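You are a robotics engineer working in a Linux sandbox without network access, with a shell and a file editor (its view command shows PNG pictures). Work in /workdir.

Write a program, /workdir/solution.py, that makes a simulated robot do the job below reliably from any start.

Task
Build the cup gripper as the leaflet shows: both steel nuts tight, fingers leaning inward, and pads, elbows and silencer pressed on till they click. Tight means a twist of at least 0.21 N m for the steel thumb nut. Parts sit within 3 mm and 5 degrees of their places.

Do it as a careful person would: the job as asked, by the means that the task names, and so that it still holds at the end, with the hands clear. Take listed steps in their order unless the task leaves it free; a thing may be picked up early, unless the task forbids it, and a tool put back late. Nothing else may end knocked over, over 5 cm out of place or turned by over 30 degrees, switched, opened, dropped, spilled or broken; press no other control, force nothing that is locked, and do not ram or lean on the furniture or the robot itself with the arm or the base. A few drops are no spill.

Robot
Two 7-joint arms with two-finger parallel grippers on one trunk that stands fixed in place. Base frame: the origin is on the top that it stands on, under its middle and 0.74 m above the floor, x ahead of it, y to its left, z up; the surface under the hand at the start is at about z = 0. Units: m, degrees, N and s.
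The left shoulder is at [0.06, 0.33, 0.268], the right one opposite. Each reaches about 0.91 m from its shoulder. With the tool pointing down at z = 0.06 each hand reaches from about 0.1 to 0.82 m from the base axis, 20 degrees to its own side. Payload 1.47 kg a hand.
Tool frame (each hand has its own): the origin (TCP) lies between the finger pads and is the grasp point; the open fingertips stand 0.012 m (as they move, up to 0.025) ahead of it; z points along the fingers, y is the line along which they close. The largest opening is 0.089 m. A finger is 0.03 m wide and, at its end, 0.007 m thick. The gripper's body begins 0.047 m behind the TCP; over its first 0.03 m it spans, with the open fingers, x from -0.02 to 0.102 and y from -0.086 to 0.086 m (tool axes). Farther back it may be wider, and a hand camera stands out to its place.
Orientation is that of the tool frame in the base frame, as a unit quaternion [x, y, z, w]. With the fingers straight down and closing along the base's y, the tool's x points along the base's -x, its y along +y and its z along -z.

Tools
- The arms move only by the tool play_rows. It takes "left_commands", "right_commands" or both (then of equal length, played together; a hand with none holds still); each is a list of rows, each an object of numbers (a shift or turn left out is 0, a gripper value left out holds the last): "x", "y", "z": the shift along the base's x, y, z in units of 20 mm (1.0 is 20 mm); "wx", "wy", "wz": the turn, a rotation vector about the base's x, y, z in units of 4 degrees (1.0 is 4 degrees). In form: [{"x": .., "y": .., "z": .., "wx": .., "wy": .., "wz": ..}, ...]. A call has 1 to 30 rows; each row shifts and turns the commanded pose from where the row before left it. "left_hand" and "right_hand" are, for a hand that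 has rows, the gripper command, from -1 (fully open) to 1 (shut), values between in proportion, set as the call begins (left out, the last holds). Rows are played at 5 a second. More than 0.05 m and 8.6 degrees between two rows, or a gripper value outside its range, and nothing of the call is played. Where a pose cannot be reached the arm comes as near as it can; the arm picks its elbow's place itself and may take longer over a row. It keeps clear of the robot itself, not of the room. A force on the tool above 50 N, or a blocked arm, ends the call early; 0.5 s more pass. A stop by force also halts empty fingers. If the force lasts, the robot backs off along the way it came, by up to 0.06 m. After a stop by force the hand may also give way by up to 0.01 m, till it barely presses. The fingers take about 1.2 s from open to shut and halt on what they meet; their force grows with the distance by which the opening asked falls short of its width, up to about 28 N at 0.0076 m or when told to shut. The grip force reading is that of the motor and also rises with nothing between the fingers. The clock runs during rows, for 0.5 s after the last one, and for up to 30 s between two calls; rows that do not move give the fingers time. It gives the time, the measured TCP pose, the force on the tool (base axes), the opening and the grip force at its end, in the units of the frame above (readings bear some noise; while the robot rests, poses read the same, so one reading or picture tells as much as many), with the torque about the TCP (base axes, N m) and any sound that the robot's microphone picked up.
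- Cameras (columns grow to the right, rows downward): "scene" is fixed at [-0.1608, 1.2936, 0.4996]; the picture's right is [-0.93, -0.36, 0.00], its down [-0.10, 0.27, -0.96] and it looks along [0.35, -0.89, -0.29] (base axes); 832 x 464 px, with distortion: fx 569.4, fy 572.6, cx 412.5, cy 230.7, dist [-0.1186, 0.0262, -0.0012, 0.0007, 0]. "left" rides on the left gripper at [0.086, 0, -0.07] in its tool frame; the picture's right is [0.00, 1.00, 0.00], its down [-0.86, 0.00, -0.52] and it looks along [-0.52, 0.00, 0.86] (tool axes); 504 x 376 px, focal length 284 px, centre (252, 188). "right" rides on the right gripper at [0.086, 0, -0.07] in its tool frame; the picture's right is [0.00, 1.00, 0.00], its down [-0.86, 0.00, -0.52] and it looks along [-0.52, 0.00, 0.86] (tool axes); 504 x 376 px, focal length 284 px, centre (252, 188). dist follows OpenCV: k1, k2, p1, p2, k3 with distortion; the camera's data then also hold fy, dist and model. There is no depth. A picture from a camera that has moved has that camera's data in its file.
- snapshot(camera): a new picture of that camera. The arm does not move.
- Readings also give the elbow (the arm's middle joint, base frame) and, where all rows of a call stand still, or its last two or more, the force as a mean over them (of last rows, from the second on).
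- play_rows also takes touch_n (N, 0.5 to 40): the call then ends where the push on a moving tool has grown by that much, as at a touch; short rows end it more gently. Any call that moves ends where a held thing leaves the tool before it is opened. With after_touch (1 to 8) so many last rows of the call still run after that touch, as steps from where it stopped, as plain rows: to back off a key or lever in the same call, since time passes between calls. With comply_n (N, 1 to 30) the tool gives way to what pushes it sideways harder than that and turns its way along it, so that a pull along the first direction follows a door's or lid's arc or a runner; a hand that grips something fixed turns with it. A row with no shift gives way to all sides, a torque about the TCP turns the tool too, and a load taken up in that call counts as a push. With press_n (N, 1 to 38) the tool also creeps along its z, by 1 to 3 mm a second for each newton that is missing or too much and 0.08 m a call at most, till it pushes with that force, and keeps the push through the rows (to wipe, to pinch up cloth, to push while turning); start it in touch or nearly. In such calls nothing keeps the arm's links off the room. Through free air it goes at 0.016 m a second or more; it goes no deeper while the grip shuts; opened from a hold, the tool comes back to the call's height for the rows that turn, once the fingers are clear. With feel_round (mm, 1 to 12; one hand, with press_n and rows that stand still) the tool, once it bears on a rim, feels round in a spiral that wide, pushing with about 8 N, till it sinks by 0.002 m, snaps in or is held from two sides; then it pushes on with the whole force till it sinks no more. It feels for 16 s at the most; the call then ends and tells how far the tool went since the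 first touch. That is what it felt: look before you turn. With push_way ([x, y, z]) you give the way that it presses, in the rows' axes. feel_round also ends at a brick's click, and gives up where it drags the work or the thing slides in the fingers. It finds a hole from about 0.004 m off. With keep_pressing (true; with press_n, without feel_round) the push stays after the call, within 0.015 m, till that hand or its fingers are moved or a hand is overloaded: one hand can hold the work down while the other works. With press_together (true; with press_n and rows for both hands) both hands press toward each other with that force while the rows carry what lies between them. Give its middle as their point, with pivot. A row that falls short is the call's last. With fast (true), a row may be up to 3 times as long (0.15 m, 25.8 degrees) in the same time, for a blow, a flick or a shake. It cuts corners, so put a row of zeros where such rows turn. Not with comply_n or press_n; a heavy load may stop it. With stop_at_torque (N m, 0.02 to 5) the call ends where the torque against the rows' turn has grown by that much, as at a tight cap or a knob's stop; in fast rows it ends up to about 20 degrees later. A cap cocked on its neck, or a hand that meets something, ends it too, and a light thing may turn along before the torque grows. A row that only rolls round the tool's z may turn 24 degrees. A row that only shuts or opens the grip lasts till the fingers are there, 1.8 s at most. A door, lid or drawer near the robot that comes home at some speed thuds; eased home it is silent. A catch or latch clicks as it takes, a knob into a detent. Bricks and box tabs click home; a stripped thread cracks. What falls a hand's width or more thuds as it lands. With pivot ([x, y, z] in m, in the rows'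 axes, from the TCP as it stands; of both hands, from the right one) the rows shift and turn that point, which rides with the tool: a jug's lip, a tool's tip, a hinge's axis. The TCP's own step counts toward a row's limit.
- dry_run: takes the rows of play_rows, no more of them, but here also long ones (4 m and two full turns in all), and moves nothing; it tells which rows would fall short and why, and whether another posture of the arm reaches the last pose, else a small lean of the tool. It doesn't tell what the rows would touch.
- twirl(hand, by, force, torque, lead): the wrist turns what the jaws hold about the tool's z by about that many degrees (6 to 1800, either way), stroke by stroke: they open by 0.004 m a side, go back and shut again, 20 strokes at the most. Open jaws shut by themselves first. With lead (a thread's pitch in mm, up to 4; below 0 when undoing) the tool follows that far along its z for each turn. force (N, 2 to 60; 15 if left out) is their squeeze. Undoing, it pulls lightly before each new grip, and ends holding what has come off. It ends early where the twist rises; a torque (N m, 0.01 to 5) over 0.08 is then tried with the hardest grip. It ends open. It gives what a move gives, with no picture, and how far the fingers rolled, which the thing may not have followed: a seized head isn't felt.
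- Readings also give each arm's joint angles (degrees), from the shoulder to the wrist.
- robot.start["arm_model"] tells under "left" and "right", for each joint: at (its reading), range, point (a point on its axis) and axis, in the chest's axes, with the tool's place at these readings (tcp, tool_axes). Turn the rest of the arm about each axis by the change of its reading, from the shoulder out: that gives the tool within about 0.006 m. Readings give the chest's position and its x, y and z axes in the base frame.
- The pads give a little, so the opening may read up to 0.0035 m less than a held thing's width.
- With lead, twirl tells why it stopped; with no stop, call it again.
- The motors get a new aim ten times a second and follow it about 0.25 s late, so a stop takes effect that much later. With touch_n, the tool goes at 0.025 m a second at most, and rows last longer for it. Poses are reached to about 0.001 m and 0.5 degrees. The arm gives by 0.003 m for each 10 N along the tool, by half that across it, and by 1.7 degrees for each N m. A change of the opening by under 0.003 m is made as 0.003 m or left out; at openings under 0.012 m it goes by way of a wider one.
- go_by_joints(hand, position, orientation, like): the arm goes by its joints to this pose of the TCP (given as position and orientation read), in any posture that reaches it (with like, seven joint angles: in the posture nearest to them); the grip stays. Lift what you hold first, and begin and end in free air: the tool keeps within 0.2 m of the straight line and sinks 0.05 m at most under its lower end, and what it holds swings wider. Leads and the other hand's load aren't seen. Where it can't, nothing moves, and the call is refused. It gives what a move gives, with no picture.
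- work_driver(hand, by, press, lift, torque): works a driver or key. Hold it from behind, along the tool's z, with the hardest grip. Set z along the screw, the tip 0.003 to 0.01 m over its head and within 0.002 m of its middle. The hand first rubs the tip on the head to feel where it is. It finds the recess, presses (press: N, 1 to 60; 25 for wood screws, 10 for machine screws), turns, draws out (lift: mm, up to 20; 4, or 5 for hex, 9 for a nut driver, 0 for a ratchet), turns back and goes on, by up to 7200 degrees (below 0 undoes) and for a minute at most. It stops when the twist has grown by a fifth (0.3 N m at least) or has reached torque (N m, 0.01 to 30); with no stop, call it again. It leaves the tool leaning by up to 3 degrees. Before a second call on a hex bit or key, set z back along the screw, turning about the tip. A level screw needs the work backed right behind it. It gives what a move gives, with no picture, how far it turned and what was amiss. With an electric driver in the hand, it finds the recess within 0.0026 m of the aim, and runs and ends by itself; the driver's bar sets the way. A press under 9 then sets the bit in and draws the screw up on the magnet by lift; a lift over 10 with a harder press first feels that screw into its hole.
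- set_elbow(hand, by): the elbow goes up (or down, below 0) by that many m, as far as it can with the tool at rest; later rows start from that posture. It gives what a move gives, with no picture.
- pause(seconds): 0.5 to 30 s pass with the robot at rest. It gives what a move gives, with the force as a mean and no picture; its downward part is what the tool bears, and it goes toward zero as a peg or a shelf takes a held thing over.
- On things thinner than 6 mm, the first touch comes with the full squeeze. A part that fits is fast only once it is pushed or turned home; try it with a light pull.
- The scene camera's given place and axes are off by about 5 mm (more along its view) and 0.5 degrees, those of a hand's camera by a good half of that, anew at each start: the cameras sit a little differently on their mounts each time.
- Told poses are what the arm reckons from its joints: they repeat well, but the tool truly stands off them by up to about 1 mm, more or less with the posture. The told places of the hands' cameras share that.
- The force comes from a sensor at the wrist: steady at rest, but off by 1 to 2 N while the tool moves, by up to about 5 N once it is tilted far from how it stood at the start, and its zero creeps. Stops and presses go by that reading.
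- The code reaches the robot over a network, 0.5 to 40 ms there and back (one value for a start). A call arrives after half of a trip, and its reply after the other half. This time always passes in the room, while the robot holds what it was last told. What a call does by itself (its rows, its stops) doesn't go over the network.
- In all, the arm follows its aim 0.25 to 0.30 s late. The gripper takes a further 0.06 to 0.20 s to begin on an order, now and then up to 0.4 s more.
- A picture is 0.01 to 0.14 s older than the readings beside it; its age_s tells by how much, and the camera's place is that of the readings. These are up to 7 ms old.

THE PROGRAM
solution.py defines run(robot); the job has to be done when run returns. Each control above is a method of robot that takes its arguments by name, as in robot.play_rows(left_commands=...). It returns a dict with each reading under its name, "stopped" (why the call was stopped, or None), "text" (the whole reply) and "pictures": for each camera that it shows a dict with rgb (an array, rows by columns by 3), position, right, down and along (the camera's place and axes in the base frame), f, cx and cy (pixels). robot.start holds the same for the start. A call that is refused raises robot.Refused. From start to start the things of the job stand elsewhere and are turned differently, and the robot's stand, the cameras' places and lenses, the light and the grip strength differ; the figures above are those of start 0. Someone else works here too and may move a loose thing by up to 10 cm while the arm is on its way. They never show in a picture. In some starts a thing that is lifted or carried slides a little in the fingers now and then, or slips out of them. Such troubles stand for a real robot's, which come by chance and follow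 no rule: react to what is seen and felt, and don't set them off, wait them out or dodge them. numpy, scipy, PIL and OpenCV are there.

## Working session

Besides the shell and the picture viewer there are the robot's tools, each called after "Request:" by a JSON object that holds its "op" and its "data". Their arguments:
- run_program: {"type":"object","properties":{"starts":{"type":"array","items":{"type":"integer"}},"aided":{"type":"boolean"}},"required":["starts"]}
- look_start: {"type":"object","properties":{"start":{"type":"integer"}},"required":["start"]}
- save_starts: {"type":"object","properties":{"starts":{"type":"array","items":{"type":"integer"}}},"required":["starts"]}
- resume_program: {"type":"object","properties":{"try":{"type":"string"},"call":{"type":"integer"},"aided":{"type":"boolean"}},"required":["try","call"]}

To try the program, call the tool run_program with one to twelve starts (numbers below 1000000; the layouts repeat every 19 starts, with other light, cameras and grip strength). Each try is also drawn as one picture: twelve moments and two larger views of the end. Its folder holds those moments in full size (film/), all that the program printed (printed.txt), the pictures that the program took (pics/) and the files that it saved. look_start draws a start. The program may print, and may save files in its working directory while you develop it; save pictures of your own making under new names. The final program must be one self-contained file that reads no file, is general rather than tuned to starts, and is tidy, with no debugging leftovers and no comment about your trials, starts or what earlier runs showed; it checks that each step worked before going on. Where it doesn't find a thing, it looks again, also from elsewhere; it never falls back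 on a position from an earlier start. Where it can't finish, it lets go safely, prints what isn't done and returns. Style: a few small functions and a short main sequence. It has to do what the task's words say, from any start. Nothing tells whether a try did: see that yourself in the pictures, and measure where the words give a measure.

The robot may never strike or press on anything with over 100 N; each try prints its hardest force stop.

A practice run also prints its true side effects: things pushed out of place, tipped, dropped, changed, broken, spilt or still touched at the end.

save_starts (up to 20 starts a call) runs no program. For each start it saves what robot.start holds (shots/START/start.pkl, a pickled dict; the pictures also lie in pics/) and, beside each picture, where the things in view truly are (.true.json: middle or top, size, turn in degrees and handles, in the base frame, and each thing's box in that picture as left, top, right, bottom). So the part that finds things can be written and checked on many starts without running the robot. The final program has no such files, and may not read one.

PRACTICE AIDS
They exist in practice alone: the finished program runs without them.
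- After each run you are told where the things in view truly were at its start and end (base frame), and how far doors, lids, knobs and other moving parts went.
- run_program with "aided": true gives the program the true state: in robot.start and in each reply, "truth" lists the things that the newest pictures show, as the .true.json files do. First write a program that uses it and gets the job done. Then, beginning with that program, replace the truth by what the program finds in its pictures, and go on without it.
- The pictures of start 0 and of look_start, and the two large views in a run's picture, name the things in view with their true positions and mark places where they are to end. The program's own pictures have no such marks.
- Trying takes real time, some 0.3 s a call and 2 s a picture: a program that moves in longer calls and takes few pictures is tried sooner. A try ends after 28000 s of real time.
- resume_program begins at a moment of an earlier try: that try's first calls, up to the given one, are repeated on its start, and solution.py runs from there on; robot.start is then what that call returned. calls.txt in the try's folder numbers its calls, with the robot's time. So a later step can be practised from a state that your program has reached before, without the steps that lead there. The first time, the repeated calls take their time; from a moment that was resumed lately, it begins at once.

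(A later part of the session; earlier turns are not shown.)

```bash
cd /workdir; cat src/e_bench.py
```

```text
# ---------------------------------------------------------------- keeping track of the bench

LOOKOUTS = [(0.40, -50, 0), (0.40, -18, 0), (0.40, 14, 0), (0.42, 44, 0), (0.42, 72, 0),
            (0.36, 70, 140), (0.34, 38, 140), (0.34, 5, 140), (0.34, -30, 140)]     # radius, azimuth, twist
LOOKALIKES = [PISTON], [PAD], [ELBOW], [JAW, NUT, SILENCER, FINGER]
MOUNT_PLAY = (0.3, 0.3, 0.3, 0.4, 0.4, 0.4)
IN_SEAT = (1, 1, 0.7, 0.2, 0.2, 1)


def levelled(pose, z=0.0):
    return frame((*pose[:2, 3], z), heading(pose[:3, 0]) * Z)


def cloud_of(gap, part=None, held=None):
    """Points on the hand and on what it holds, in the tool frame."""
    hand = hand_shape(gap).cloud
    return hand if part is None else np.r_[hand, apply(held, part.kind.shape.cloud)]


def fringe(things):
    """Heights to allow for to both sides of the job's parts, where others' things may stand unseen."""
    sides = [thing.middle[1] for thing in things if thing.kind is not LEAFLET]
    return np.float32(0.1) * ((CELLS[..., 1] < min(sides) - 0.065) | (CELLS[..., 1] > max(sides) + 0.065))


class Bench:
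    """The two arms, and what is known of the things before them."""

    def __init__(self, robot):
        self.robot, self.arms = robot, [Arm(robot, 'left'), Arm(robot, 'right')]
        self.stand, self.things = Thing(STAND, np.eye(4)), []
        self.built = []        # the housing and the parts that sit on it, in order
        self.clutter = self.fringe = np.zeros(CELLS.shape[:2], 'float32')
        self.surveys, self.wall = 0, np.inf

    def loose(self, kind):
        return [part for part in of_kind(self.things, kind) if part not in self.built]

    def ground(self, without=None, stand=False):
        things = [thing for thing in self.things + [self.stand] * stand if thing is not without]
        return Ground(things, self.clutter, self.fringe, self.wall)

    def travel(self, arm, goal):
        cloud, arm.goal = cloud_of(round(arm.opening / MM), arm.load, arm.held), goal
        arm.go(*self.ground(arm.load).route(arm, arm.pose, goal, cloud))

    def park(self, arm):
        if arm.askew or not close(arm.pose, arm.home):
            with suppress(Trouble):
                self.travel(arm, arm.home)
            arm.go_home_by_joints()

    def look_round(self, arm):
        """Pictures from above all round the arm; each survey takes them from other places."""
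        offset, views = (0, -14, -7)[self.surveys % 3], []
        arm.set_gap(FULL_GAP)
        for radius, azimuth, twist in LOOKOUTS:
            lookout = arm.unpolar((radius + offset / 400, (azimuth + offset) * arm.inward, 0.31, twist * arm.inward, 0, 0))
            arm.go(*arm.sweep([arm.pose, lookout @ spin(15, Y)]))
            views.append(arm.look())
        arm.go(*arm.sweep([arm.pose, arm.home]))
        return views

    def survey(self, step):
        """Looks over the whole bench, and finds the things that are not where they were known."""
        for arm in self.arms:
            self.park(arm)
        rounds = [self.look_round(arm) for arm in self.arms]
        if not self.surveys:
            for views in rounds:
                aim_at_fingers(views)
        plan, known = Plan(rounds[0] + rounds[1]), [self.stand]
        self.surveys += 1
        if self.built:
            self.find_anew(plan, known, step)
        else:
            self.find_all(plan, known)
        self.things = known[1:]
        self.clutter, self.wall = plan.clutter(known), discover_wall(plan.views, known)

    def find_all(self, plan, known):
        """Finds the things as they are laid out."""
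        for kinds in [HOUSING], [COVER]:
            discover(kinds, plan, known)
        refine({**dict.fromkeys(known[1:], ON_BENCH), **dict.fromkeys(self.arms, MOUNT_PLAY)}, plan.views)
        known += discover_leaflets(plan.views)
        for kinds in LOOKALIKES:
            discover(kinds, plan, known)
        self.built = of_kind(known, HOUSING)
        if self.built:
            self.fringe = fringe(known[1:])

    def find_anew(self, plan, known, step):
        """Checks the known things, and finds those that have fallen or been moved; one may be in the step's slot."""
        self.track_housing(best_views(plan.views, self.built[0].middle), 0.12)
        for thing in self.things:
            fixed = thing in self.built or thing.kind is LEAFLET
            if fixed or not thing.stray and self.confirm(thing, best_views(plan.views, thing.middle)):
                known.append(thing)
        for kind in itertools.chain([COVER], *LOOKALIKES):
            for _ in range(kind.count - len(of_kind(known, kind))):
                known += recover(kind, plan, known, self.fringe, [step.slot(self)] if kind is step.kind else [])

    def confirm(self, part, views):
        """Corrects a loose part's pose by the views; False if they do not show it there."""
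        if not views:
            return False
        before = part.middle
        refine({part: ON_BENCH}, views, others=self.things)
        rival = search(part.kind, part.kind.downs + part.kind.tumbles, part.middle, part.kind.shape.radius, views)
        worth = [support(fit, views) * fit.score ** 0.5 for fit in (rival, part)]
        if worth[0] > worth[1] * (1 if close(rival.pose, part.pose) else 1.2):
            part.pose, part.score = rival.pose, rival.score
        return credit(part, views, shade=1) > 0.17 and np.linalg.norm(part.middle - before) < 0.015

    def put_housing(self, pose):
        """Gives the housing a new pose; what sits on it goes along."""
        motion = pose @ inv(self.built[0].pose)
        for part in self.built:
            part.pose = motion @ part.pose

    def fit_housing(self, start, guide, views):
        """Moves the housing from start till the guide, itself or a part on it, fits the views; returns the score."""
        self.put_housing(start)
        before = guide.pose
        refine({guide: ON_BENCH}, views, (5, 4, 3, 2, 2, 1.5), self.things)
        motion, guide.pose = guide.pose @ inv(before), before
        self.put_housing(motion @ start)
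        return guide.score

    def track_housing(self, views, span=0.012):
        """Corrects the housing's pose by the views. Where it fits poorly it may have been shifted by up to span,
        or the cover hides most of it."""
        known, fits = levelled(self.built[0].pose), []
        if self.fit_housing(known, self.built[0], views) > 0.4:
            return
        starts, guides = (known, self.seek_housing(known, views, span)), self.built[:1] + of_kind(self.built, COVER)
        for start, guide in itertools.product(starts, guides):
            if self.fit_housing(start, guide, views) > 0.25:
                fits.append((sum(support(part, views, self.things) for part in self.built), self.built[0].pose))
        self.put_housing(max(fits, key=lambda fit: fit[0])[1] if fits else known)
        if not fits:
            raise Trouble('the housing is not where it was')

    def seek_housing(self, known, views, span):
        """The pose within span at which the housing and what sits on it fit the views best."""
        step, tries = max(span / 24, 1.5 * MM), []
        shifts = lattice(span, span, 0, step=step)
        for yaw in np.arange(-span, span, step) * 500:
            self.put_housing(known @ spin(yaw))
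            matches = sum(view.match(part, shifts, step, self.things) for part in self.built for view in views)
            tries.append((matches.max(), shifted(known @ spin(yaw), shifts[matches.argmax()])))
        return max(tries, key=lambda fit: fit[0])[1]

    def track_load(self, arm, view):
        """Corrects the pose of the part in the fingers: it may have slid down, and an elbow may have turned."""
        part, slides, tries = arm.load, np.outer(np.arange(-12, 4, 0.5) * MM, Z), []
        play = 16 if part.kind is ELBOW else 0.1
        for yaw in np.arange(-play, play, 2):
            part.pose = arm.pose @ arm.held @ spin(yaw)
            matches = view.match(part, slides, MM, self.things) - abs(slides[:, 2]) / 2
            tries.append((matches.max(), shifted(part.pose, slides[matches.argmax()])))
        part.pose = max(tries, key=lambda fit: fit[0])[1]
        refine({part: (0.1, 0.1, 1, 0.1, 0.1, play)}, [view], (3, 2, 1.5, 1.5), self.things)
        arm.held = inv(arm.pose) @ part.pose
```

```bash
cd /workdir; grep -n "^def \|^class " src/c_vision.py; awk '/^def credit/,0' src/c_vision.py
```

```text
12:class Thing:
25:def of_kind(things, kind):
29:def blur(image, sigma):
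33:def disc(radius):
37:class View:
174:def moved(pose, twist, pivot):
185:def refine(slack, views, reaches=(4, 3, 2, 2, 1.5), others=()):
229:def hidden(eye, points, things):
239:def clear_share(thing, others):
249:def lattice(*spans, step):
253:def aim_at_fingers(views):
264:def search(kind, downs, spot, span, views):
285:def search_askew(kind, spot, views, others):
306:def support(thing, views, others=()):
311:def credit(thing, views, shade=0):
322:def best_views(views, spot, count=5):
336:def cell_of(points):
341:def heights(things):
356:def agreed(views, images, points, share):
364:def colours_at(views, points):
368:def peaks(level, kind, known):
376:class Plan:
421:def discover(kinds, plan, known):
433:def stray_fits(kind, plan, known, fringe, seats):
447:def recover(kind, plan, known, fringe, seats):
459:def discover_leaflets(views):
471:def discover_wall(views, things):
def credit(thing, views, shade=0):
    """How well the pictures bear the thing out in outline and colour: 0.25 or more where it is there."""
    shape = thing.kind.shape
    points = apply(thing.pose, 0.7 * shape.cloud + 0.3 * shape.middle)
    colours = np.concatenate([view.at(view.colour, points)[view.shows(points)] for view in views], dtype=float)
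    if len(colours) < len(points) / 2:
        return 0
    colours[:, 0] = np.minimum(colours[:, 0] + shade, thing.kind.colour[0])     # glare may make it any brighter
    return thing.score * min(1, 2 * np.quantile(thing.kind.likeness(colours), 0.7))


def best_views(views, spot, count=5):
    """Those of the views that show the spot from nearest."""
    around = spot + lattice(0.02, 0.02, 0, step=0.02)
    showing = [view for view in views if view.shows(around).mean() > 0.6]
    return sorted(showing, key=lambda view: -view.scale(spot))[:count]


# ---------------------------------------------------------------- the bench from above

CELL = 2 * MM
CELLS = np.moveaxis(np.mgrid[-100:426, -500:500, :1], 0, -1)[:, :, 0] * CELL
COARSE = CELLS[::2, ::2]


def cell_of(points):
    index = ((points[..., :2] - CELLS[0, 0, :2]) / CELL + 0.5).astype(int)
    return np.clip(index[..., 0], 0, CELLS.shape[0] - 1), np.clip(index[..., 1], 0, CELLS.shape[1] - 1)


def heights(things):
    """How high the things stand over each cell."""
    tops = np.zeros(CELLS.shape[:2], 'float32')
    for thing in things:
        if thing.drawn is None or not np.array_equal(thing.drawn[0], thing.pose):
            i, j = cell_of(apply(thing.pose, thing.kind.shape.corners))
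            patch = np.s_[i.min():i.max() + 1, j.min():j.max() + 1]
            floor, back = CELLS[patch].reshape(-1, 3), inv(thing.pose)
            top = 1 - thing.kind.shape.entry(apply(back, floor + Z), apply(back, floor))
            thing.drawn = thing.pose, patch, top.reshape(tops[patch].shape)
        _, patch, top = thing.drawn
        tops[patch] = np.maximum(tops[patch], top)
    return tops


def agreed(views, images, points, share):
    """For each point, the value that this share of the pictures showing it stay under; 0 if under two do."""
    stack = np.float32([np.where(view.shows(points), view.at(image, points), np.inf) for view, image in zip(views, images)])
    count = np.isfinite(stack).sum(0)
    rank = ((count - 0.5) * share).astype(int)
    return np.where(count >= 2, np.take_along_axis(np.sort(stack, axis=0), rank[None], 0)[0], 0)


def colours_at(views, points):
    return np.dstack([agreed(views, [view.colour[..., i] for view in views], points, 0.5) for i in range(3)])


def peaks(level, kind, known):
    """The coarse cells where a thing of that kind may be, the likeliest first; it lies not far from the housing."""
    for housing in of_kind(known, HOUSING):
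        level = level * np.exp(-(np.linalg.norm(COARSE - housing.middle, axis=2) / 0.55) ** 4)
    tops = (level == cv2.dilate(level, disc(round(kind.shape.radius / (4 * CELL)) + 4))) & (level > 0.03)
    return tuple(np.argwhere(tops)[np.argsort(-level[tops])].T)


class Plan:
    """What a set of pictures shows on the bench: where it is not bare, and in which colours."""

    def __init__(self, views):
        self.views, self.edges = views, [np.float16(blur(np.max(view.ridges, 0), 4) / 100) for view in views]
        self.busy = np.minimum(agreed(views, self.edges, COARSE + 0.012 * Z, 0.3) / 0.1, 1) ** 2
        self.colour = colours_at(views, COARSE + 0.012 * Z)

    def unexplained(self, known, margin):
        return self.busy * (cv2.dilate(heights(known), disc(round(margin / CELL)))[::2, ::2] == 0)

    def spots(self, kind, known):
        """Where a thing of that kind may stand free: in a patch of its size and colour."""
        alike, size = self.unexplained(known, 0.012) * kind.likeness(self.colour), kind.shape.radius / (2 * CELL)
        if kind.shape.radius > 0.1:
            level = blur(kind.likeness(self.colour) * cv2.dilate(self.unexplained(known, 0.012), disc(8)), size / 3)
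        else:
            _, labels, stats, _ = cv2.connectedComponentsWithStats((alike > 0.15).astype('uint8'))
            area = cv2.dilate(np.where(labels, stats[labels, cv2.CC_STAT_AREA], 0).astype('float32'), disc(4))
            level = blur(alike, 3) / (1 + (area / (12 * size ** 2)) ** 2)
        return COARSE[peaks(level, kind, known)] + 0.012 * Z

    def stray_spots(self, kind, known, blind, fringe):
        """Where it may have fallen, also onto the known things: where the views that are blind to those show edges."""
        points = COARSE + (cv2.morphologyEx(heights(known), cv2.MORPH_OPEN, disc(4))[::2, ::2, None] + 0.012) * Z
        edges = [blur(np.max(view.ridges, 0), 4) / 100 / np.maximum(blur(view.free, 4), 0.3) for view in blind]
        alike = np.minimum(agreed(self.views, edges, points, 0.3) / 0.15, 1) ** 2 * kind.likeness(colours_at(self.views, points))
        alike *= cv2.dilate(heights(of_kind(known, LEAFLET) + of_kind(known, STAND)), disc(8))[::2, ::2] == 0
        alike[fringe[::2, ::2] > 0] *= 0.3
        return points[peaks(blur(alike, kind.shape.radius / (5 * CELL)), kind, known)]

    def clutter(self, known):
        """How high the things stand that are not known."""
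        edges = [np.where(view.covered(known), np.inf, image) for view, image in zip(self.views, self.edges)]
        alive = (self.unexplained(known, 0.02) > 0.5) & (agreed(self.views, edges, COARSE + 0.012 * Z, 0.3) > 0.07)
        alive = cv2.morphologyEx(alive.astype('uint8'), cv2.MORPH_OPEN, disc(2)) > 0
        tops = np.zeros(alive.shape, 'float32')
        for z in (0.03, 0.05, 0.075, 0.1, 0.13, 0.17, 0.28):
            tops[alive] = z
            near = cv2.dilate(alive.astype('uint8'), disc(1)) > 0
            alive[near] = agreed(self.views, edges, COARSE[near] + z * Z, 0.2) > 0.07
        tops = cv2.morphologyEx(tops, cv2.MORPH_CLOSE, disc(5))
        return np.kron(tops, np.ones((2, 2), 'float32'))


def discover(kinds, plan, known):
    """Adds to the known things the missing ones of these kinds, which look much alike and stand as laid out."""
    for spot in plan.spots(kinds[0], known)[:2 * sum(kind.count for kind in kinds) + 3]:
        missing = [kind for kind in kinds if len(of_kind(known, kind)) < kind.count]
        views = best_views(plan.views, spot)
        if missing and len(views) > 1 and not cv2.dilate(heights(known), disc(4))[cell_of(spot)]:
            span = max(0.0225, 0.4 * kinds[0].shape.radius)
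            best = max((search(kind, kind.downs, spot, span, views) for kind in missing), key=lambda fit: support(fit, views))
            if credit(best, views) > 0.28 and all(np.linalg.norm(best.middle - thing.middle) > 0.015 for thing in known):
                known.append(best)


def stray_fits(kind, plan, known, fringe, seats):
    """Fits of a part that has gone missing, with their views: in its seats, at rest on the bench, or lying anyhow."""
    blind = {view: view.without(known) for view in plan.views}
    for seat in seats:
        thing = Thing(kind, seat)
        if views := [blind[view] for view in best_views(plan.views, thing.middle, 6)]:
            refine({thing: NEAR_SEAT}, views, others=known)
            yield thing, views
    for spot in plan.stray_spots(kind, known, blind.values(), fringe)[:4]:
        if len(views := [blind[view] for view in best_views(plan.views, spot, 6)]) > 2:
            yield search(kind, kind.downs + kind.tumbles, spot, max(0.03, 0.4 * kind.shape.radius), views), views
            yield search_askew(kind, spot, views, known), views


def recover(kind, plan, known, fringe, seats):
    """The best fit of a missing part, in a list that is empty if none is good; a clear one ends the search."""
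    found, least = [], 6.5
    for fit, views in stray_fits(kind, plan, known, fringe, seats):
        trust, worth = credit(fit, views), support(fit, views, known) / kind.shape.radius / (1.15 if fit.stray else 1)
        if trust > 0.28 and worth > least:
            found, least = [fit], worth
            if trust > 0.42 and worth > 12:
                break
    return found


def discover_leaflets(views):
    """The leaflets that stand along the back of the bench, facing the robot."""
    fits, found = [], []
    for spot in np.array([0.6, 0, 0.1]) + np.outer((-0.45, 0, 0.45), Y):
        near = [view for view in views if view.scale(spot) > 450]
        fits += [search(LEAFLET, LEAFLET.downs, spot, 0.24, near)] if near else []
    for fit in sorted(fits, key=lambda fit: -fit.score):
        if credit(fit, views) > 0.6 and all(np.linalg.norm(fit.middle - other.middle) > 0.35 for other in found):
            found.append(fit)
    return found


def discover_wall(views, things):
    """How far ahead the bench ends at the wall; where that does not show, how far the things on it reach."""
    known = max((apply(thing.pose, thing.kind.shape.corners)[:, 0].max() for thing in things))
    shifts = np.outer(np.arange(0, 0.4, 0.004), X)
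    matches = sum(view.match(Thing(BENCH_EDGE, frame(known * X)), shifts, 0.004) for view in views)
    return known + shifts[matches.argmax(), 0] * (matches.max() > 0.15)
```

```bash
cd /workdir; cat dev/h.py; cat dev/t50.py; cat dev/t45.py; cat dev/scene.py | head -60
```

```text
"""harness for forced-drop scenes"""
import sys; _a=sys.argv; sys.argv=['x']
src=open('/workdir/dev/scene.py').read(); exec(src[:src.index("if __name__")]); sys.argv=_a
COUNTS={k:k.count for k in K.values()}
ALL=[s for p in ('030_*','031_*','032_*','033_*','034_*','035_*') for s in scenes(p)]
def tag(s): return f"{s[0][14:].replace('_start',':')}:{s[1]}:{s[2]}"
def setup(s):
    run,n0,name=s; views,D,T=scene(run,n0); known,built,t=fallen(name,D,T)
    b=Bench.__new__(Bench); b.things=known; b.built=built; b.stand=Thing(STAND,np.eye(4)); b.surveys=1
    first=[Thing(K[k],p,s) for k,p,s in load(f'{run}/v019.pkl')['things']]
    b.fringe=fringe(first); b.wall=built[0].pose[0,3]+0.433; b.clutter=np.zeros(CELLS.shape[:2],'float32')
    # keep only things that the truth bears out
    ok=lambda k: k.kind in (LEAFLET,HOUSING) or any(NAMES.get(x['name']) is k.kind and np.linalg.norm(k.middle-x['centre'])<(0.03 if k in built else 0.009) for x in T)
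    b.things=[k for k in known if ok(k)]; b.built=[k for k in built if ok(k)]
    try: b.track_housing(best_views(views,built[0].middle),0.12)
    except Trouble: pass
    c=[x for x in T if NAMES.get(x['name']) is K[name] and not any(k.kind is K[name] and np.linalg.norm(k.middle-x['centre'])<0.009 for k in b.things)]
    return b,views,K[name],c
exec(open('/workdir/dev/h.py').read())
np.set_printoptions(precision=1,suppress=True)
tilt=lambda t: np.degrees(np.arccos(np.clip(t.pose[2,2],-1,1)))
for i in eval(sys.argv[1]):
    b,views,kind,c=setup(ALL[i]); plan=Plan(views); known=[b.stand]+b.things; c=c[0]
    print(i,'truth',np.array(c['centre'])*1000,c['tilt'])
    blind={v:v.without(known) for v in views}
    print('  spots',(plan.stray_spots(kind,known,blind.values(),b.fringe)[:4]*1000).round().tolist())
    if c['tilt']==0:
        t=Thing(kind,frame(np.array(c['centre'])-0.024*Z)); V=[blind[v] for v in best_views(views,t.middle,6)]; refine({t:ANYHOW},V,others=known); print('  true',round(credit(t,V),2),round(support(t,V,known)/kind.shape.radius,1))
    for fit,V in stray_fits(kind,plan,known,b.fringe,[]):
        print('  ',fit.middle*1000,round(tilt(fit)),round(credit(fit,V),2),round(support(fit,V,known)/kind.shape.radius,1),fit.stray)
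"""offline: recover + choose_move on the forced-drop scenes"""
exec(open('/workdir/dev/h.py').read())
s16=open('/workdir/dev/t16.py').read(); exec(s16[s16.index('class Fake'):s16.index('for s in map')])
tilt=lambda t: np.degrees(np.arccos(np.clip(t.pose[2,2],-1,1)))
for i in eval(sys.argv[1]):
    s=ALL[i]; b,views,kind,c=setup(s)
    if not c: continue
    name=re.findall(r'DROP ([a-z ]+) \[',open(s[0]+'/log.txt').read().split(f'TRUTH v{s[1]} ')[0])[-1]; step=[x for x in STEPS if x.name==name][0]
    b.robot=Fake(); b.arms=[Arm(b.robot,'left'),Arm(b.robot,'right')]
    for a in b.arms: put(a,a.home)
    slot=step.ideal(b); known=[b.stand]+b.things; t0=time.time(); f=f'/tmp/rec_{i}.pkl'
    if len(sys.argv)>2:
        found,b.clutter=load(f); found=[Thing(kind,*x) for x in found]
    else:
        plan=Plan(views); n=len(known); kind.count=len(of_kind(known,kind))+len(c)
        for _ in c: known+=recover(kind,plan,known,b.fringe,[slot])
        found=known[n:]; b.clutter=plan.clutter(known); pickle.dump(([(t.pose,t.score,t.stray) for t in found],b.clutter),open(f,'wb'))
    b.things+=found; t1=time.time()
    out=' '.join(f"[off {min(np.linalg.norm(t.middle-x['centre']) for x in c)*1000:.1f} t{tilt(t):.0f} {t.score:.2f}{' STRAY'*t.stray}]" for t in found)
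    try:
        part,mv=choose_move(b,found,slot); h=mv.hold
        plan=f"{'FINAL' if apart(mv.target,slot)<MM else 'ROUGH' if h.rough else 'U' if upright(mv.target) else 'L'} w{h.width} p{np.degrees(np.arcsin((part.pose@h.tool)[2,0])):.0f} s{h.skew:.0f} c{mv.cost:.0f}"
    except Trouble: plan='!!!! no carry'
    except IndexError: plan='!!!! NOT FOUND'
    print(i,tag(s),'/'.join(f"t{x['tilt']}" for x in c),out,plan,f'{t1-t0:.0f}s {time.time()-t1:.0f}s',flush=True)
"""dev/scene.py RUN... : crops round the fallen part for each forced drop"""
import sys,re
src=open('/workdir/dev/off.py').read().replace('[a-c]_','[a-z]_'); exec(src)
K={k.name:k for k in NAMES.values()}
def scenes(pattern):
    for f in sorted(glob.glob(f'/workdir/runs/{pattern}/log.txt')):
        for m in re.finditer(r'TRUTH v(\d+) (\w+)',open(f).read()): yield f[:-8],int(m[1]),m[2]
def scene(run,n0):
    D=[load(f'{run}/v{n:03d}.pkl') for n in range(n0,n0+18)]; arms={k:FakeArm(k) for k in ('left','right')}; views=[]
    for d in D:
        a=arms[d['side']]; a.pose=d['tool']; a.opening=d['opening']; a.mount=d['mount']; views.append(View(a,d['pic']))
    T={}
    for d in D:
        for t in d['truth'] or []: T[(t['name'],*t['centre'])]=t
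    return views,D,list(T.values())
def fallen(name,D,T):
    d=D[0]; known=[Thing(K[k],p,s) for k,p,s in d['things']]; built=[known[i] for i in d['built']]
    c=[t for t in T if NAMES.get(t['name']) is K[name]]
    c=[t for t in c if not any(k.kind is K[name] and np.linalg.norm(k.middle-t['centre'])<0.006 for k in known)] or c
    return known,built,c[0] if c else None
if __name__=='__main__':
    rows=[]
    for pat in sys.argv[1:]:
      for run,n0,name in scenes(pat):
        views,D,T=scene(run,n0); known,built,t=fallen(name,D,T)
        if not t: continue
        c=np.array(t['centre']); tiles=[]
        for v in [best_views(views,c,12)[i] for i in (0,2)]:
            u=v.project(c); r=v.scale(c)*(0.15 if name=='cover' else 0.07)
            M=np.array([[r/80,0,u[0]-r],[0,r/80,u[1]-r]]); a=cv2.warpAffine(v.picture['rgb'][:,:,::-1].copy(),M,(160,160),flags=cv2.INTER_CUBIC|cv2.WARP_INVERSE_MAP)
            tiles.append((255*(a/255)**0.6).astype('uint8'))
        a=np.hstack(tiles); cv2.putText(a,f"{run[14:].replace('_start',':')} v{n0} {name} t{t['tilt']}",(2,12),0,0.42,(0,255,255),1); rows.append(a)
    while len(rows)%4: rows.append(rows[0]*0)
    cv2.imwrite('/tmp/scene.png',np.vstack([np.hstack(rows[i:i+4]) for i in range(0,len(rows),4)]))
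```

```bash
cd /workdir; sed -n 1,24p src/c_vision.py; sed -n 170,310p src/c_vision.py; grep "TRUTH" runs/037_start50/log.txt | tail -1; grep "DROP" runs/037_start50/log.txt | tail -1
```

```text
# ---------------------------------------------------------------- seeing

BENCH_POINTS = np.mgrid[0:0.5:0.008, -0.9:0.9:0.008, :1].reshape(3, -1).T
BENCH_COLOUR = -0.6, 0.2, 0.02
BINS = 8                   # directions of edges
FINE = 16384               # slopes are kept as whole numbers of 1 / FINE, and ridges as hundredths, to save memory


@dataclass(eq=False)
class Thing:
    kind: Kind
    pose: np.ndarray
    score: float = 0.0
    stray: bool = False    # whether it lies on or against something after a fall
    stops: tuple = ()      # where it has been set down on its way
    drawn: tuple = None    # its heights over the bench, kept while it stays

    @property
    def middle(self):
        return apply(self.pose, self.kind.shape.middle)


            self.spreads[spread] = np.int8(wide * self.free) - np.int8(chance * self.free)
        return self.spreads[spread]


def moved(pose, twist, pivot):
    """The pose after a small shift (mm) and turn (degrees) about the pivot, both in the base axes."""
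    return frame(pivot + twist[:3] * MM, twist[3:]) @ shifted(pose, -pivot)


ON_BENCH = (10, 10, 0.7, 0.2, 0.2, 10)     # how far a pose may be off: mm along and degrees about x, y, z
ANYHOW = (5, 5, 5, 8, 8, 8)
NEAR_SEAT = (2, 2, 2, 0.3, 0.3, 5)
ARM_PLAY = (0.3, 0.3, 0.3, 0.05, 0.05, 0.05)


def refine(slack, views, reaches=(4, 3, 2, 2, 1.5), others=()):
    """Fits outlines to edges. slack maps each thing to move, and each arm whose camera mount is to be
    corrected, to how far it may be off. Each thing's score becomes the share of its outline found."""
    things = [key for key in slack if isinstance(key, Thing)]
    slack = {**slack, **{view: ARM_PLAY for view in views}}
    slots = {key: np.arange(6 * i, 6 * i + 6) for i, key in enumerate(slack)}
    prior, total = np.concatenate(list(slack.values())) ** -2.0, np.zeros(6 * len(slack))
    told = [view.tool for view in views]
    for reach in reaches:
        matrix, vector = np.diag(prior), -prior * total
        for thing in things:
            found, seen = 0, 1e-9
            for view in views:
                points, pixels, normals = view.outline(thing, [*things, *others])
                keep = view.shows(points)
                if not keep.any():
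                    continue
                points, length, normals = points[keep], np.linalg.norm(normals[keep], axis=1), unit(normals[keep])
                offset, trust = view.edge_offsets(pixels[keep], normals, reach)
                found, seen = found + length @ trust, seen + length.sum()
                pull = np.stack([((view.project(points + 0.01 * MM * axis) - pixels[keep]) * normals).sum(1) * 100
                                 for axis in (X, Y, Z)], axis=1)
                rate = lambda pivot: np.c_[pull, np.radians(np.cross((points - pivot) / MM, pull))]
                rates = {thing: rate(thing.middle), view: -rate(view.tool[:3, 3])}
                if view.arm in slack:
                    rates[view.arm] = rates[view] @ np.kron(np.eye(2), view.tool[:3, :3])
                slot, rates = np.concatenate([slots[key] for key in rates]), np.hstack(list(rates.values()))
                weighted = rates.T * trust * np.minimum(length, 6) / (4 * reach)
                matrix[np.ix_(slot, slot)] += weighted @ rates
                vector[slot] += weighted @ offset
            thing.score = found / seen
        change = np.linalg.solve(matrix, vector)
        total += change
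        for key, slot in slots.items():
            if isinstance(key, Thing):
                key.pose = moved(key.pose, change[slot], key.middle)
            elif isinstance(key, View):
                key.tool = moved(key.tool, change[slot], key.tool[:3, 3])
            else:
                key.mount = moved(key.mount, change[slot], np.zeros(3))
    for view, tool in zip(views, told):
        view.tool = tool


def hidden(eye, points, things):
    """Which points lie behind one of the things."""
    behind, rays = np.zeros(len(points), bool), unit(points - eye)
    for thing in things:
        if len(rays) and np.linalg.norm(np.cross(rays, thing.middle - eye), axis=1).min() < thing.kind.shape.radius:
            back = inv(thing.pose)
            behind |= thing.kind.shape.entry(apply(back, eye), apply(back, points), -0.4 * MM) < 1
    return behind


def clear_share(thing, others):
    """The share of the thing that does not lie within the others."""
    points, clear = apply(thing.pose, thing.kind.shape.cloud), True
    for other in others:
        if np.linalg.norm(other.middle - thing.middle) < other.kind.shape.radius + thing.kind.shape.radius:
            local = apply(inv(other.pose), points)
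            clear &= other.kind.shape.entry(local, local + MM * Z, -3 * MM) > 0
    return np.mean(clear)


def lattice(*spans, step):
    return np.stack(np.meshgrid(*(np.arange(-span, span + step / 2, step) for span in spans)), -1).reshape(-1, 3)


def aim_at_fingers(views):
    """Shifts the camera mount of the views' arm so that its own fingers show where they are."""
    view = View(views[0].arm, dict(views[0].picture, rgb=np.median([each.picture['rgb'] for each in views], axis=0)))
    view.free = np.ones_like(view.free)
    fingers = Thing(Kind('fingers', finger_outline(view.gap), 1, STEEL, 360), view.tool)
    shifts = lattice(0.01, 0.01, 0.01, step=MM)
    fingers.pose = shifted(fingers.pose, shifts[view.match(fingers, shifts, MM).argmax()])
    refine({fingers: (5, 5, 5, 0.01, 0.01, 0.01)}, [view])
    view.arm.mount = inv(fingers.pose) @ view.camera


def search(kind, downs, spot, span, views):
    """The best fit of a thing of that kind at rest on the bench within span of the spot."""
    step = np.clip(kind.shape.radius / 24, 2.5 * MM, 10 * MM)
    turn, shifts, tries = np.degrees(1.5 * step / kind.shape.radius), lattice(span, span, 0, step=step), []
    for down in downs:
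        sweep = kind.sweep or (360 if any(down[:2]) else 1)
        for yaw in np.arange(-sweep / 2, sweep / 2, turn):
            thing = Thing(kind, frame((*spot[:2], 0), yaw * Z) @ kind.rest(down))
            matches = sum(view.match(thing, shifts, step) for view in views)
            tries.append(Thing(kind, shifted(thing.pose, shifts[matches.argmax()]), matches.max()))
    finalists = []
    for thing in sorted(tries, key=lambda thing: -thing.score):
        if len(finalists) < 4 and all(np.linalg.norm(turn_between(thing.pose, other.pose)) > 2.5 * turn
                                      for other in finalists):
            finalists.append(thing)
    for thing in finalists:
        scale = max(view.scale(thing.middle) for view in views)
        refine({thing: ON_BENCH}, views, np.geomspace(max(1.5 * step * scale, 3), 1.5, 5))
    return max(finalists, key=lambda thing: support(thing, views))


def search_askew(kind, spot, views, others):
    """The best fit of a thing of that kind in any attitude near the spot, by ever finer trials round the best."""
    shape, chance = kind.shape, np.random.default_rng(0)
    turns = [spin(yaw) @ kind.rest(down) for down in kind.downs + kind.tumbles for yaw in range(0, 360, 15)]
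    turns += [frame(turn=turn) for turn in Rotation.random(400 if kind.sweep else 100, chance).as_rotvec(degrees=True)]
    tries = [Thing(kind, shifted(turn, spot - apply(turn, shape.middle)), stray=True) for turn in turns]
    for step, span, wobble, keep in (shape.radius / 8, 5, 10, 16), (shape.radius / 13, 2, 6, 10), (shape.radius / 20, 2, 4, 6):
        for thing in tries:
            shifts = lattice(span * step, span * step, min(span, 4) * step, step=step)
            shifts[:, 2] += max(0, -apply(thing.pose, shape.corners)[:, 2].min() - shifts[:, 2].min() - step / 2)
            matches = sum(view.match(thing, shifts, step, others) for view in views)
            thing.pose = shifted(thing.pose, shifts[matches.argmax()])
            thing.score = matches.max() * clear_share(thing, others)
        best = sorted(tries, key=lambda thing: -thing.score)[:keep]
        tries = best + [Thing(kind, moved(thing.pose, np.r_[0, 0, 0, turn], thing.middle), stray=True)
                        for thing in best for turn in chance.normal(0, wobble, (12, 3))]
    for thing in best:
        refine({thing: ANYHOW}, views, (3, 3, 2, 2, 1.5, 1.5), others)
    return max(best, key=lambda thing: support(thing, views, others) * clear_share(thing, others))


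def support(thing, views, others=()):
    """The length of the thing's outline that the pictures bear out, less what chance would give."""
    return sum(view.match(thing, np.zeros((1, 3)), 0, others)[0] for view in views)


[2871.5 c1362] TRUTH v210 pad [ -2.2  34.5 135.8] tilt 12 yaw -35.0 | [ -0.5 -35.5 124.7] tilt 0 yaw -135.0
[2769.2 c1305] DROP left pad [ -0.6  35.6 155.7]
```

```bash
cd /workdir; export OMP_NUM_THREADS=1 OPENBLAS_NUM_THREADS=1; python dev/scene.py '037_*' 2>&1 | tail -3
```

```text
(no output)
```

View /tmp/scene.png

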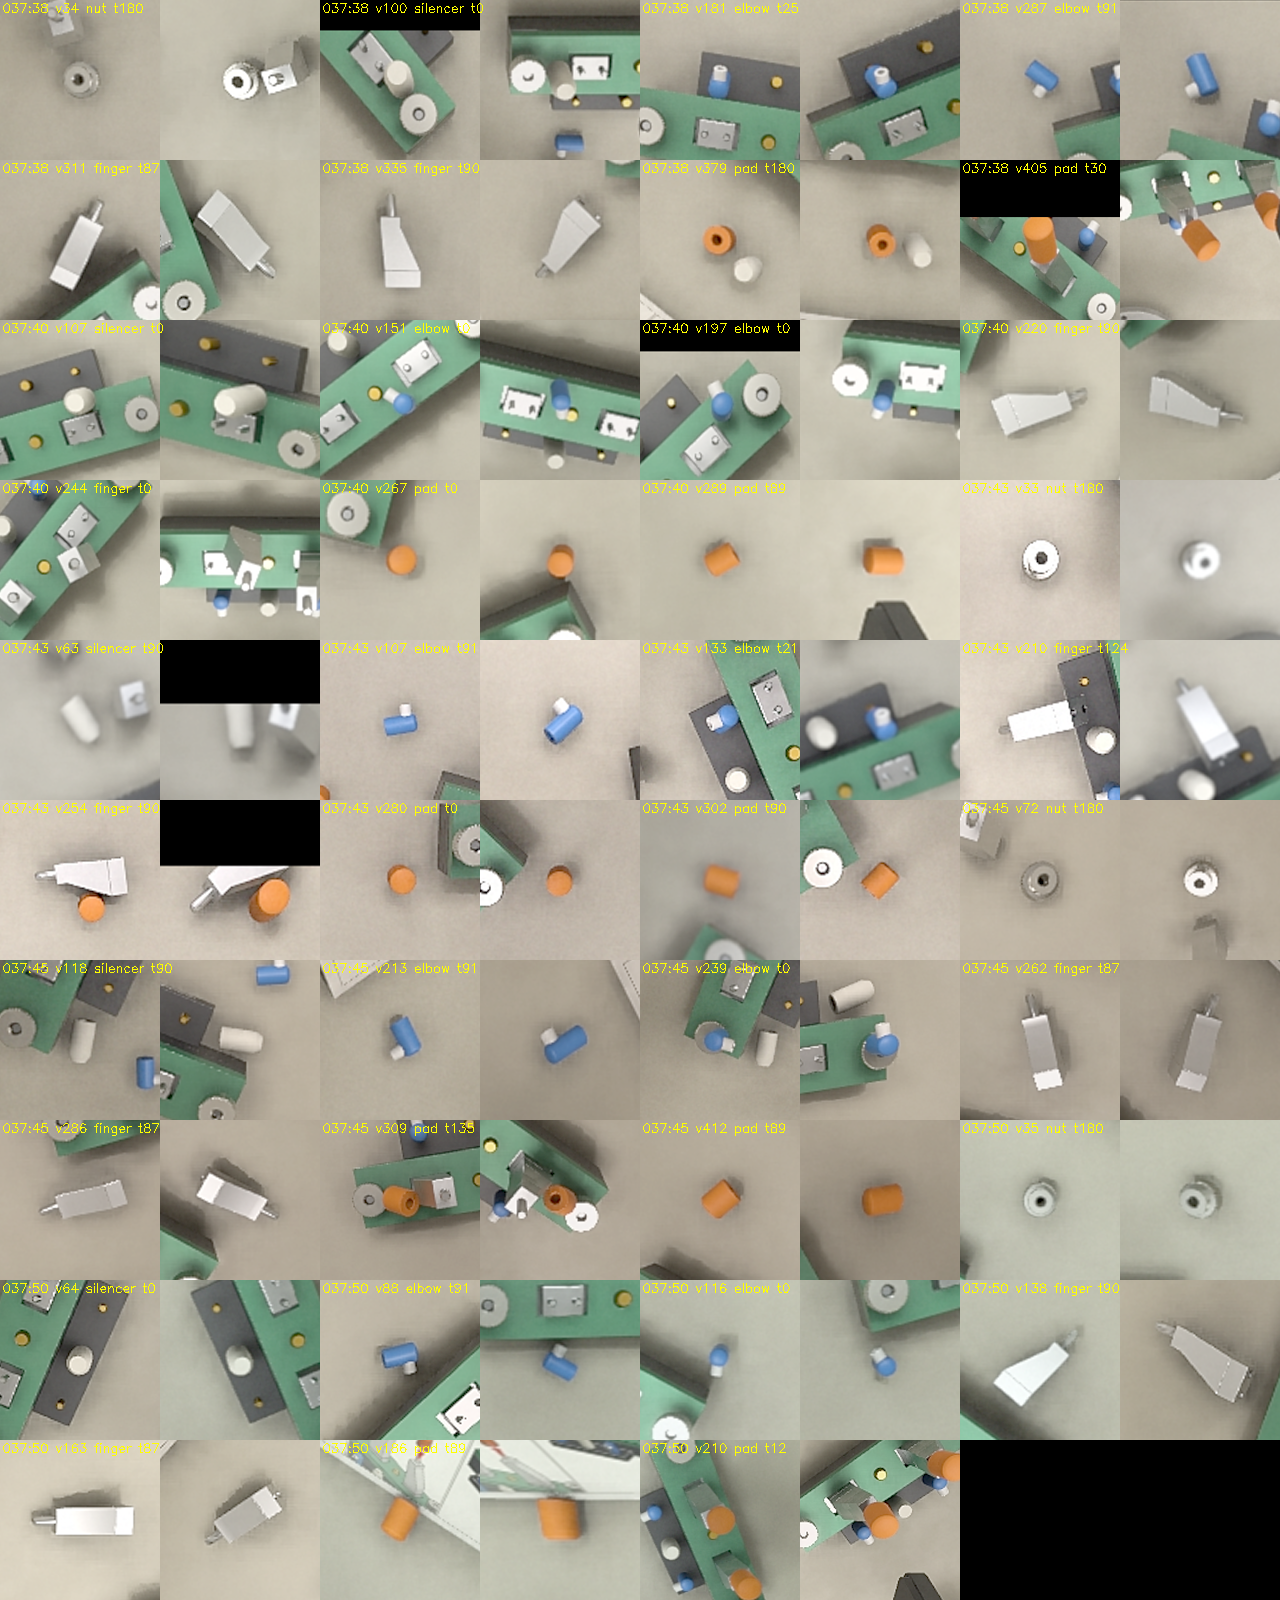

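```bash
cd /workdir; for f in runs/02[5-9]_*/log.txt runs/03*_*/log.txt; do awk -v f=$f '/picked True/{t=substr($1,2)+0; p=NR} /left the tool/&&/TROUBLE/{s=$0; sub(/.*TROUBLE in /,"",s); split(s,a," "); printf "%s dt=%.1f %s row %s lines %d\n", substr(f,6,12), substr($1,2)-t, a[1], a[5], NR-p}' $f; done | awk '{print $2,$3}' | sort | awk '{c[$2]++; l[$2]=l[$2]" "substr($1,4)} END{for(k in c) print k,c[k],l[k]}'
```

```text
engage 15  0.0 0.0 0.0 0.0 0.0 0.0 0.0 1.7 1.8 1.8 2.1 2.1 2.3 2.4 2.6
pick_up 24  0.0 0.0 0.0 0.0 0.0 0.0 0.0 0.0 0.0 0.0 0.0 0.0 0.0 0.0 0.0 0.0 0.0 154.7 163.5 28.8 292.7 301.3 39.2 47.1
set_down 23  0.0 0.0 0.0 0.0 0.0 0.0 0.0 0.0 0.0 1.5 1.6 14.9 2.1 2.4 2.8 2.8 3.3 4.2 4.4 5.0 5.0 5.2 6.3
```

```bash
cd /workdir; cat src/d_motion.py
```

```text
# ---------------------------------------------------------------- moving

ROW_KEYS = ('x', 'y', 'z', 'wx', 'wy', 'wz')
FULL_GAP = 89
HOME_JOINTS = [-5, -29, -34, 121, -16, 85, 16]
TIGHT = 60                 # what a pose costs that leaves the hand next to no room
HAND_MARKS = np.array([(0, 0, -0.06), (0.05, 0, -0.08), (0, 0, -0.2), (0, 0, -0.3)])


def rows_along(poses, step, turn):
    """Rows of at most step m and turn degrees that lead through the poses."""
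    rows = []
    for a, b in itertools.pairwise(poses):
        shift, rotation = b[:3, 3] - a[:3, 3], turn_between(a, b)
        count = int(max(np.linalg.norm(shift) / step, np.linalg.norm(rotation) / turn)) + 1
        rows += [dict(zip(ROW_KEYS, (np.r_[shift / 0.02, rotation / 4] / count).tolist()))] * count
    return rows


class Arm:
    """One arm. Its ways are laid out in polar coordinates round its base: radius, azimuth, height,
    the wrist's twist (0 with the camera outward) and the tool's lean about the radius and across it."""

    def __init__(self, robot, side):
        self.robot, self.side, self.reply = robot, side, robot.start
        self.inward = -1 if side == 'left' else 1
        self.base = np.array([0.06, -0.33 * self.inward, 0])
        self.home = self.unpolar((0.36, -50 * self.inward, 0.34, 0, 0, 0))
        picture = robot.start['pictures'][side]
        axes = Rotation.from_matrix(np.c_[picture['right'], picture['down'], picture['along']])
        self.mount = inv(self.pose) @ frame(picture['position'], axes.as_rotvec(degrees=True))
        self.load = self.held = self.origin = None     # the thing in the fingers, its pose among them, where it lay
        self.clicked, self.goal = False, self.home
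        self.shunned = []                              # the goals that have brought it trouble

    @property
    def pose(self):
        turn = Rotation.from_quat(self.reply[self.side + '_orientation'])
        return frame(self.reply[self.side + '_position'], turn.as_rotvec(degrees=True))

    @property
    def opening(self):
        return self.reply[self.side + '_opening']

    @property
    def force(self):
        return np.array(self.reply[self.side + '_wrist_force'])

    @property
    def askew(self):
        """Whether the elbow has drifted sideways, as it does bit by bit in straight moves."""
        _, pitch, roll, *_ = self.reply[self.side + '_joint angles']
        return pitch < -40 or abs(roll) > 42

    def wrist(self, pose):
        """Points on the wrist in the tool frame; that of a leaning hand hangs below the tool's axis, toward the base."""
        leans = pose[2, 2] > -0.97
        return WRIST + 0.076 * leans * unit(apply(inv(pose), self.base) * (1, 1, 0))

    def polar(self, pose):
        offset, pointing = pose[:3, 3] - self.base, pose[:3, 2]
        lean = unit(np.cross(-Z, pointing)) * np.degrees(np.arccos(np.clip(-pointing[2], -1, 1)))
        twist = wrap(heading(-(frame(turn=-lean) @ pose)[:3, 0]) - heading(offset) + 180)
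        return np.array([np.hypot(*offset[:2]), heading(offset), offset[2], twist, *apply(spin(-heading(offset)), lean)[:2]])

    def unpolar(self, polar):
        radius, azimuth, z, twist, *lean = polar
        return frame(self.base, azimuth * Z) @ frame((radius, 0, z), (*lean, 0)) @ spin(twist - 180) @ DOWN

    def sweep(self, stations):
        """Poses some 2 cm apart along a way through the stations."""
        poses = stations[:1]
        for a, b in itertools.pairwise(map(self.polar, stations)):
            count = int(abs((b - a) / (0.02, 3, 0.04, 8, 8, 8)).max()) + 1
            poses += [self.unpolar(a + (b - a) * k / count) for k in range(1, count + 1)]
        return poses

    def strain(self, pose):
        """How near the pose is to the ends of the arm's range, or to the robot itself; infinite beyond them."""
        radius, _, _, twist, _, inward_lean = self.polar(pose)
        reach = np.linalg.norm((apply(pose, -0.28 * Z) - self.base)[:2])     # of the wrist
        shares = np.array([(reach - 0.44) / 0.262, twist / 172])
        if abs(shares).max() >= 1:
            return np.inf
        columns = np.array([self.base, self.base * (1, -1, 1), (0, 0, 0)])   # its own base, the other's and the mast
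        own, other, mast = np.linalg.norm((apply(pose, HAND_MARKS)[:, None] - columns)[..., :2], axis=2).min(0)
        cramped = max(90 * (0.18 - min(own, mast)), 250 * (0.21 - other), 400 * (0.212 - reach))
        straight = -inward_lean - 100 * max(radius - 0.2, 0.1)     # a hand in line with the forearm swings the elbow out
        return 2 * (shares ** 6).sum() + max(0, cramped, straight)

    def reaches(self, poses):
        """Whether the arm can follow the poses."""
        marks = [poses[round(i)] for i in np.linspace(0, len(poses) - 1, min(len(poses), 30))]
        try:
            reply = self.robot.dry_run(**{self.side + '_commands': rows_along([self.pose, *marks], 1, 180)})
        except self.robot.Refused:
            return False
        return 'fall short' not in reply['text']

    def play(self, poses, step=0.04, still=1, **options):
        """Moves through the poses; returns why it stopped early, or None."""
        rows = rows_along([self.pose, *poses], step, 8) + [{}] * still
        for first in range(0, len(rows), 30):
            self.reply = self.robot.play_rows(**{self.side + '_commands': rows[first:first + 30]}, **options)
            self.clicked |= bool(re.search('heard:.*(snap|click)', self.reply['text']))
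            if 'out of reach' in self.reply['text']:
                return f'the {self.side} arm fell short of its aim'
            if self.reply['stopped']:
                return self.reply['stopped']

    def go(self, *poses):
        """Moves through the poses in free air."""
        if stopped := self.play(poses):
            raise Trouble(stopped)

    def go_home_by_joints(self):
        """Goes home into a fresh posture, with the elbow up."""
        if self.pose[2, 3] < 0.3:
            self.play([shifted(self.pose, (0.3 - self.pose[2, 3]) * Z)])
        turn = Rotation.from_matrix(self.home[:3, :3]).as_quat()
        with suppress(self.robot.Refused):
            self.reply = self.robot.go_by_joints(hand=self.side, position=self.home[:3, 3].tolist(),
                                                 orientation=turn.tolist(), like=HOME_JOINTS)

    def sink(self, point, goal, heights, touch=4, up=Z):
        """Lowers a point of the tool frame to these heights over the goal, each time taking out what it has
        strayed; True if it ends on a touch. It does not turn, as the wrist has play."""
        for height in heights:
            shift = goal + height * up - apply(self.pose, point)
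            if stopped := self.play([shifted(self.pose, shift)], step=0.004, touch_n=touch):
                if 'force' not in stopped:
                    raise Trouble(stopped)
                return True
        return False

    def set_gap(self, gap):
        """Brings the fingers gap mm apart; 0 grips."""
        self.play([], still=1 if gap == 0 else 2, **{self.side + '_hand': float(np.clip(1 - 2 * gap / 88.8, -1, 1))})
        for _ in range(4):
            before = self.opening
            self.play([])
            if abs(self.opening - before) < 0.4 * MM:
                break

    def look(self):
        return View(self, self.robot.snapshot(camera=self.side)['pictures'][self.side])


class Ground:
    """The heights that a hand has to stay above, widened by four margins, and the wall that it has to stay before."""

    def __init__(self, things, clutter, fringe, wall):
        sure = np.maximum(heights(things), clutter)
        self.tops, self.wall = np.maximum(sure, fringe), wall
        self.layers = [cv2.dilate(tops, disc(cells)) for tops, cells in ((self.tops, 7), (self.tops, 4), (sure, 2), (sure, 1))]

    def dip(self, tool, cloud, layer=0):
        """How deep points of the tool frame lie in the ground; those far from the fingertips count lower."""
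        points = apply(tool, cloud)
        return (self.layers[layer][cell_of(points)] - points[:, 2] + 0.05 * np.maximum(-cloud[:, 2], 0)).max()

    def overreach(self, tool, cloud):
        return max(0, apply(tool, cloud)[:, 0].max() - self.wall)

    def crowding(self, arm, tool, gap):
        """0 where the hand has ample room, more where it has little, infinite where it would touch."""
        cloud = np.r_[hand_shape(gap).cloud, arm.wrist(tool)]
        if self.overreach(tool, cloud):
            return np.inf
        return next((cost for layer, cost in enumerate((0, 1, 3, TIGHT)) if self.dip(tool, cloud, layer) < -0.3 * MM), np.inf)

    def route(self, arm, start, goal, cloud):
        """Poses from start to goal that pass between the robot and the wall, and 2.5 cm over all that is on the way."""
        porches = [shifted(pose, max(0, 0.26 - pose[0, 3]) * X) for pose in (start, goal)]
        near = np.linalg.norm(start[:3, 3] - goal[:3, 3]) < 0.06 and np.linalg.norm(turn_between(start, goal)) < 30
        poses = arm.sweep([start, goal] if near else [start, *porches, goal])
        clouds = [np.r_[cloud, arm.wrist(pose)] for pose in poses]
        poses = [shifted(pose, -self.overreach(pose, points) * X) for pose, points in zip(poses, clouds)]
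        levels = maximum_filter1d([pose[2, 3] + self.dip(pose, points) + 0.025 for pose, points in zip(poses, clouds)], 5)
        levels = np.maximum(levels, [pose[2, 3] for pose in poses])
        levels = np.minimum(np.maximum.accumulate(levels), np.maximum.accumulate(levels[::-1])[::-1])
        return [shifted(pose, (level - pose[2, 3]) * Z) for pose, level in zip(poses, levels)] + [goal]
```

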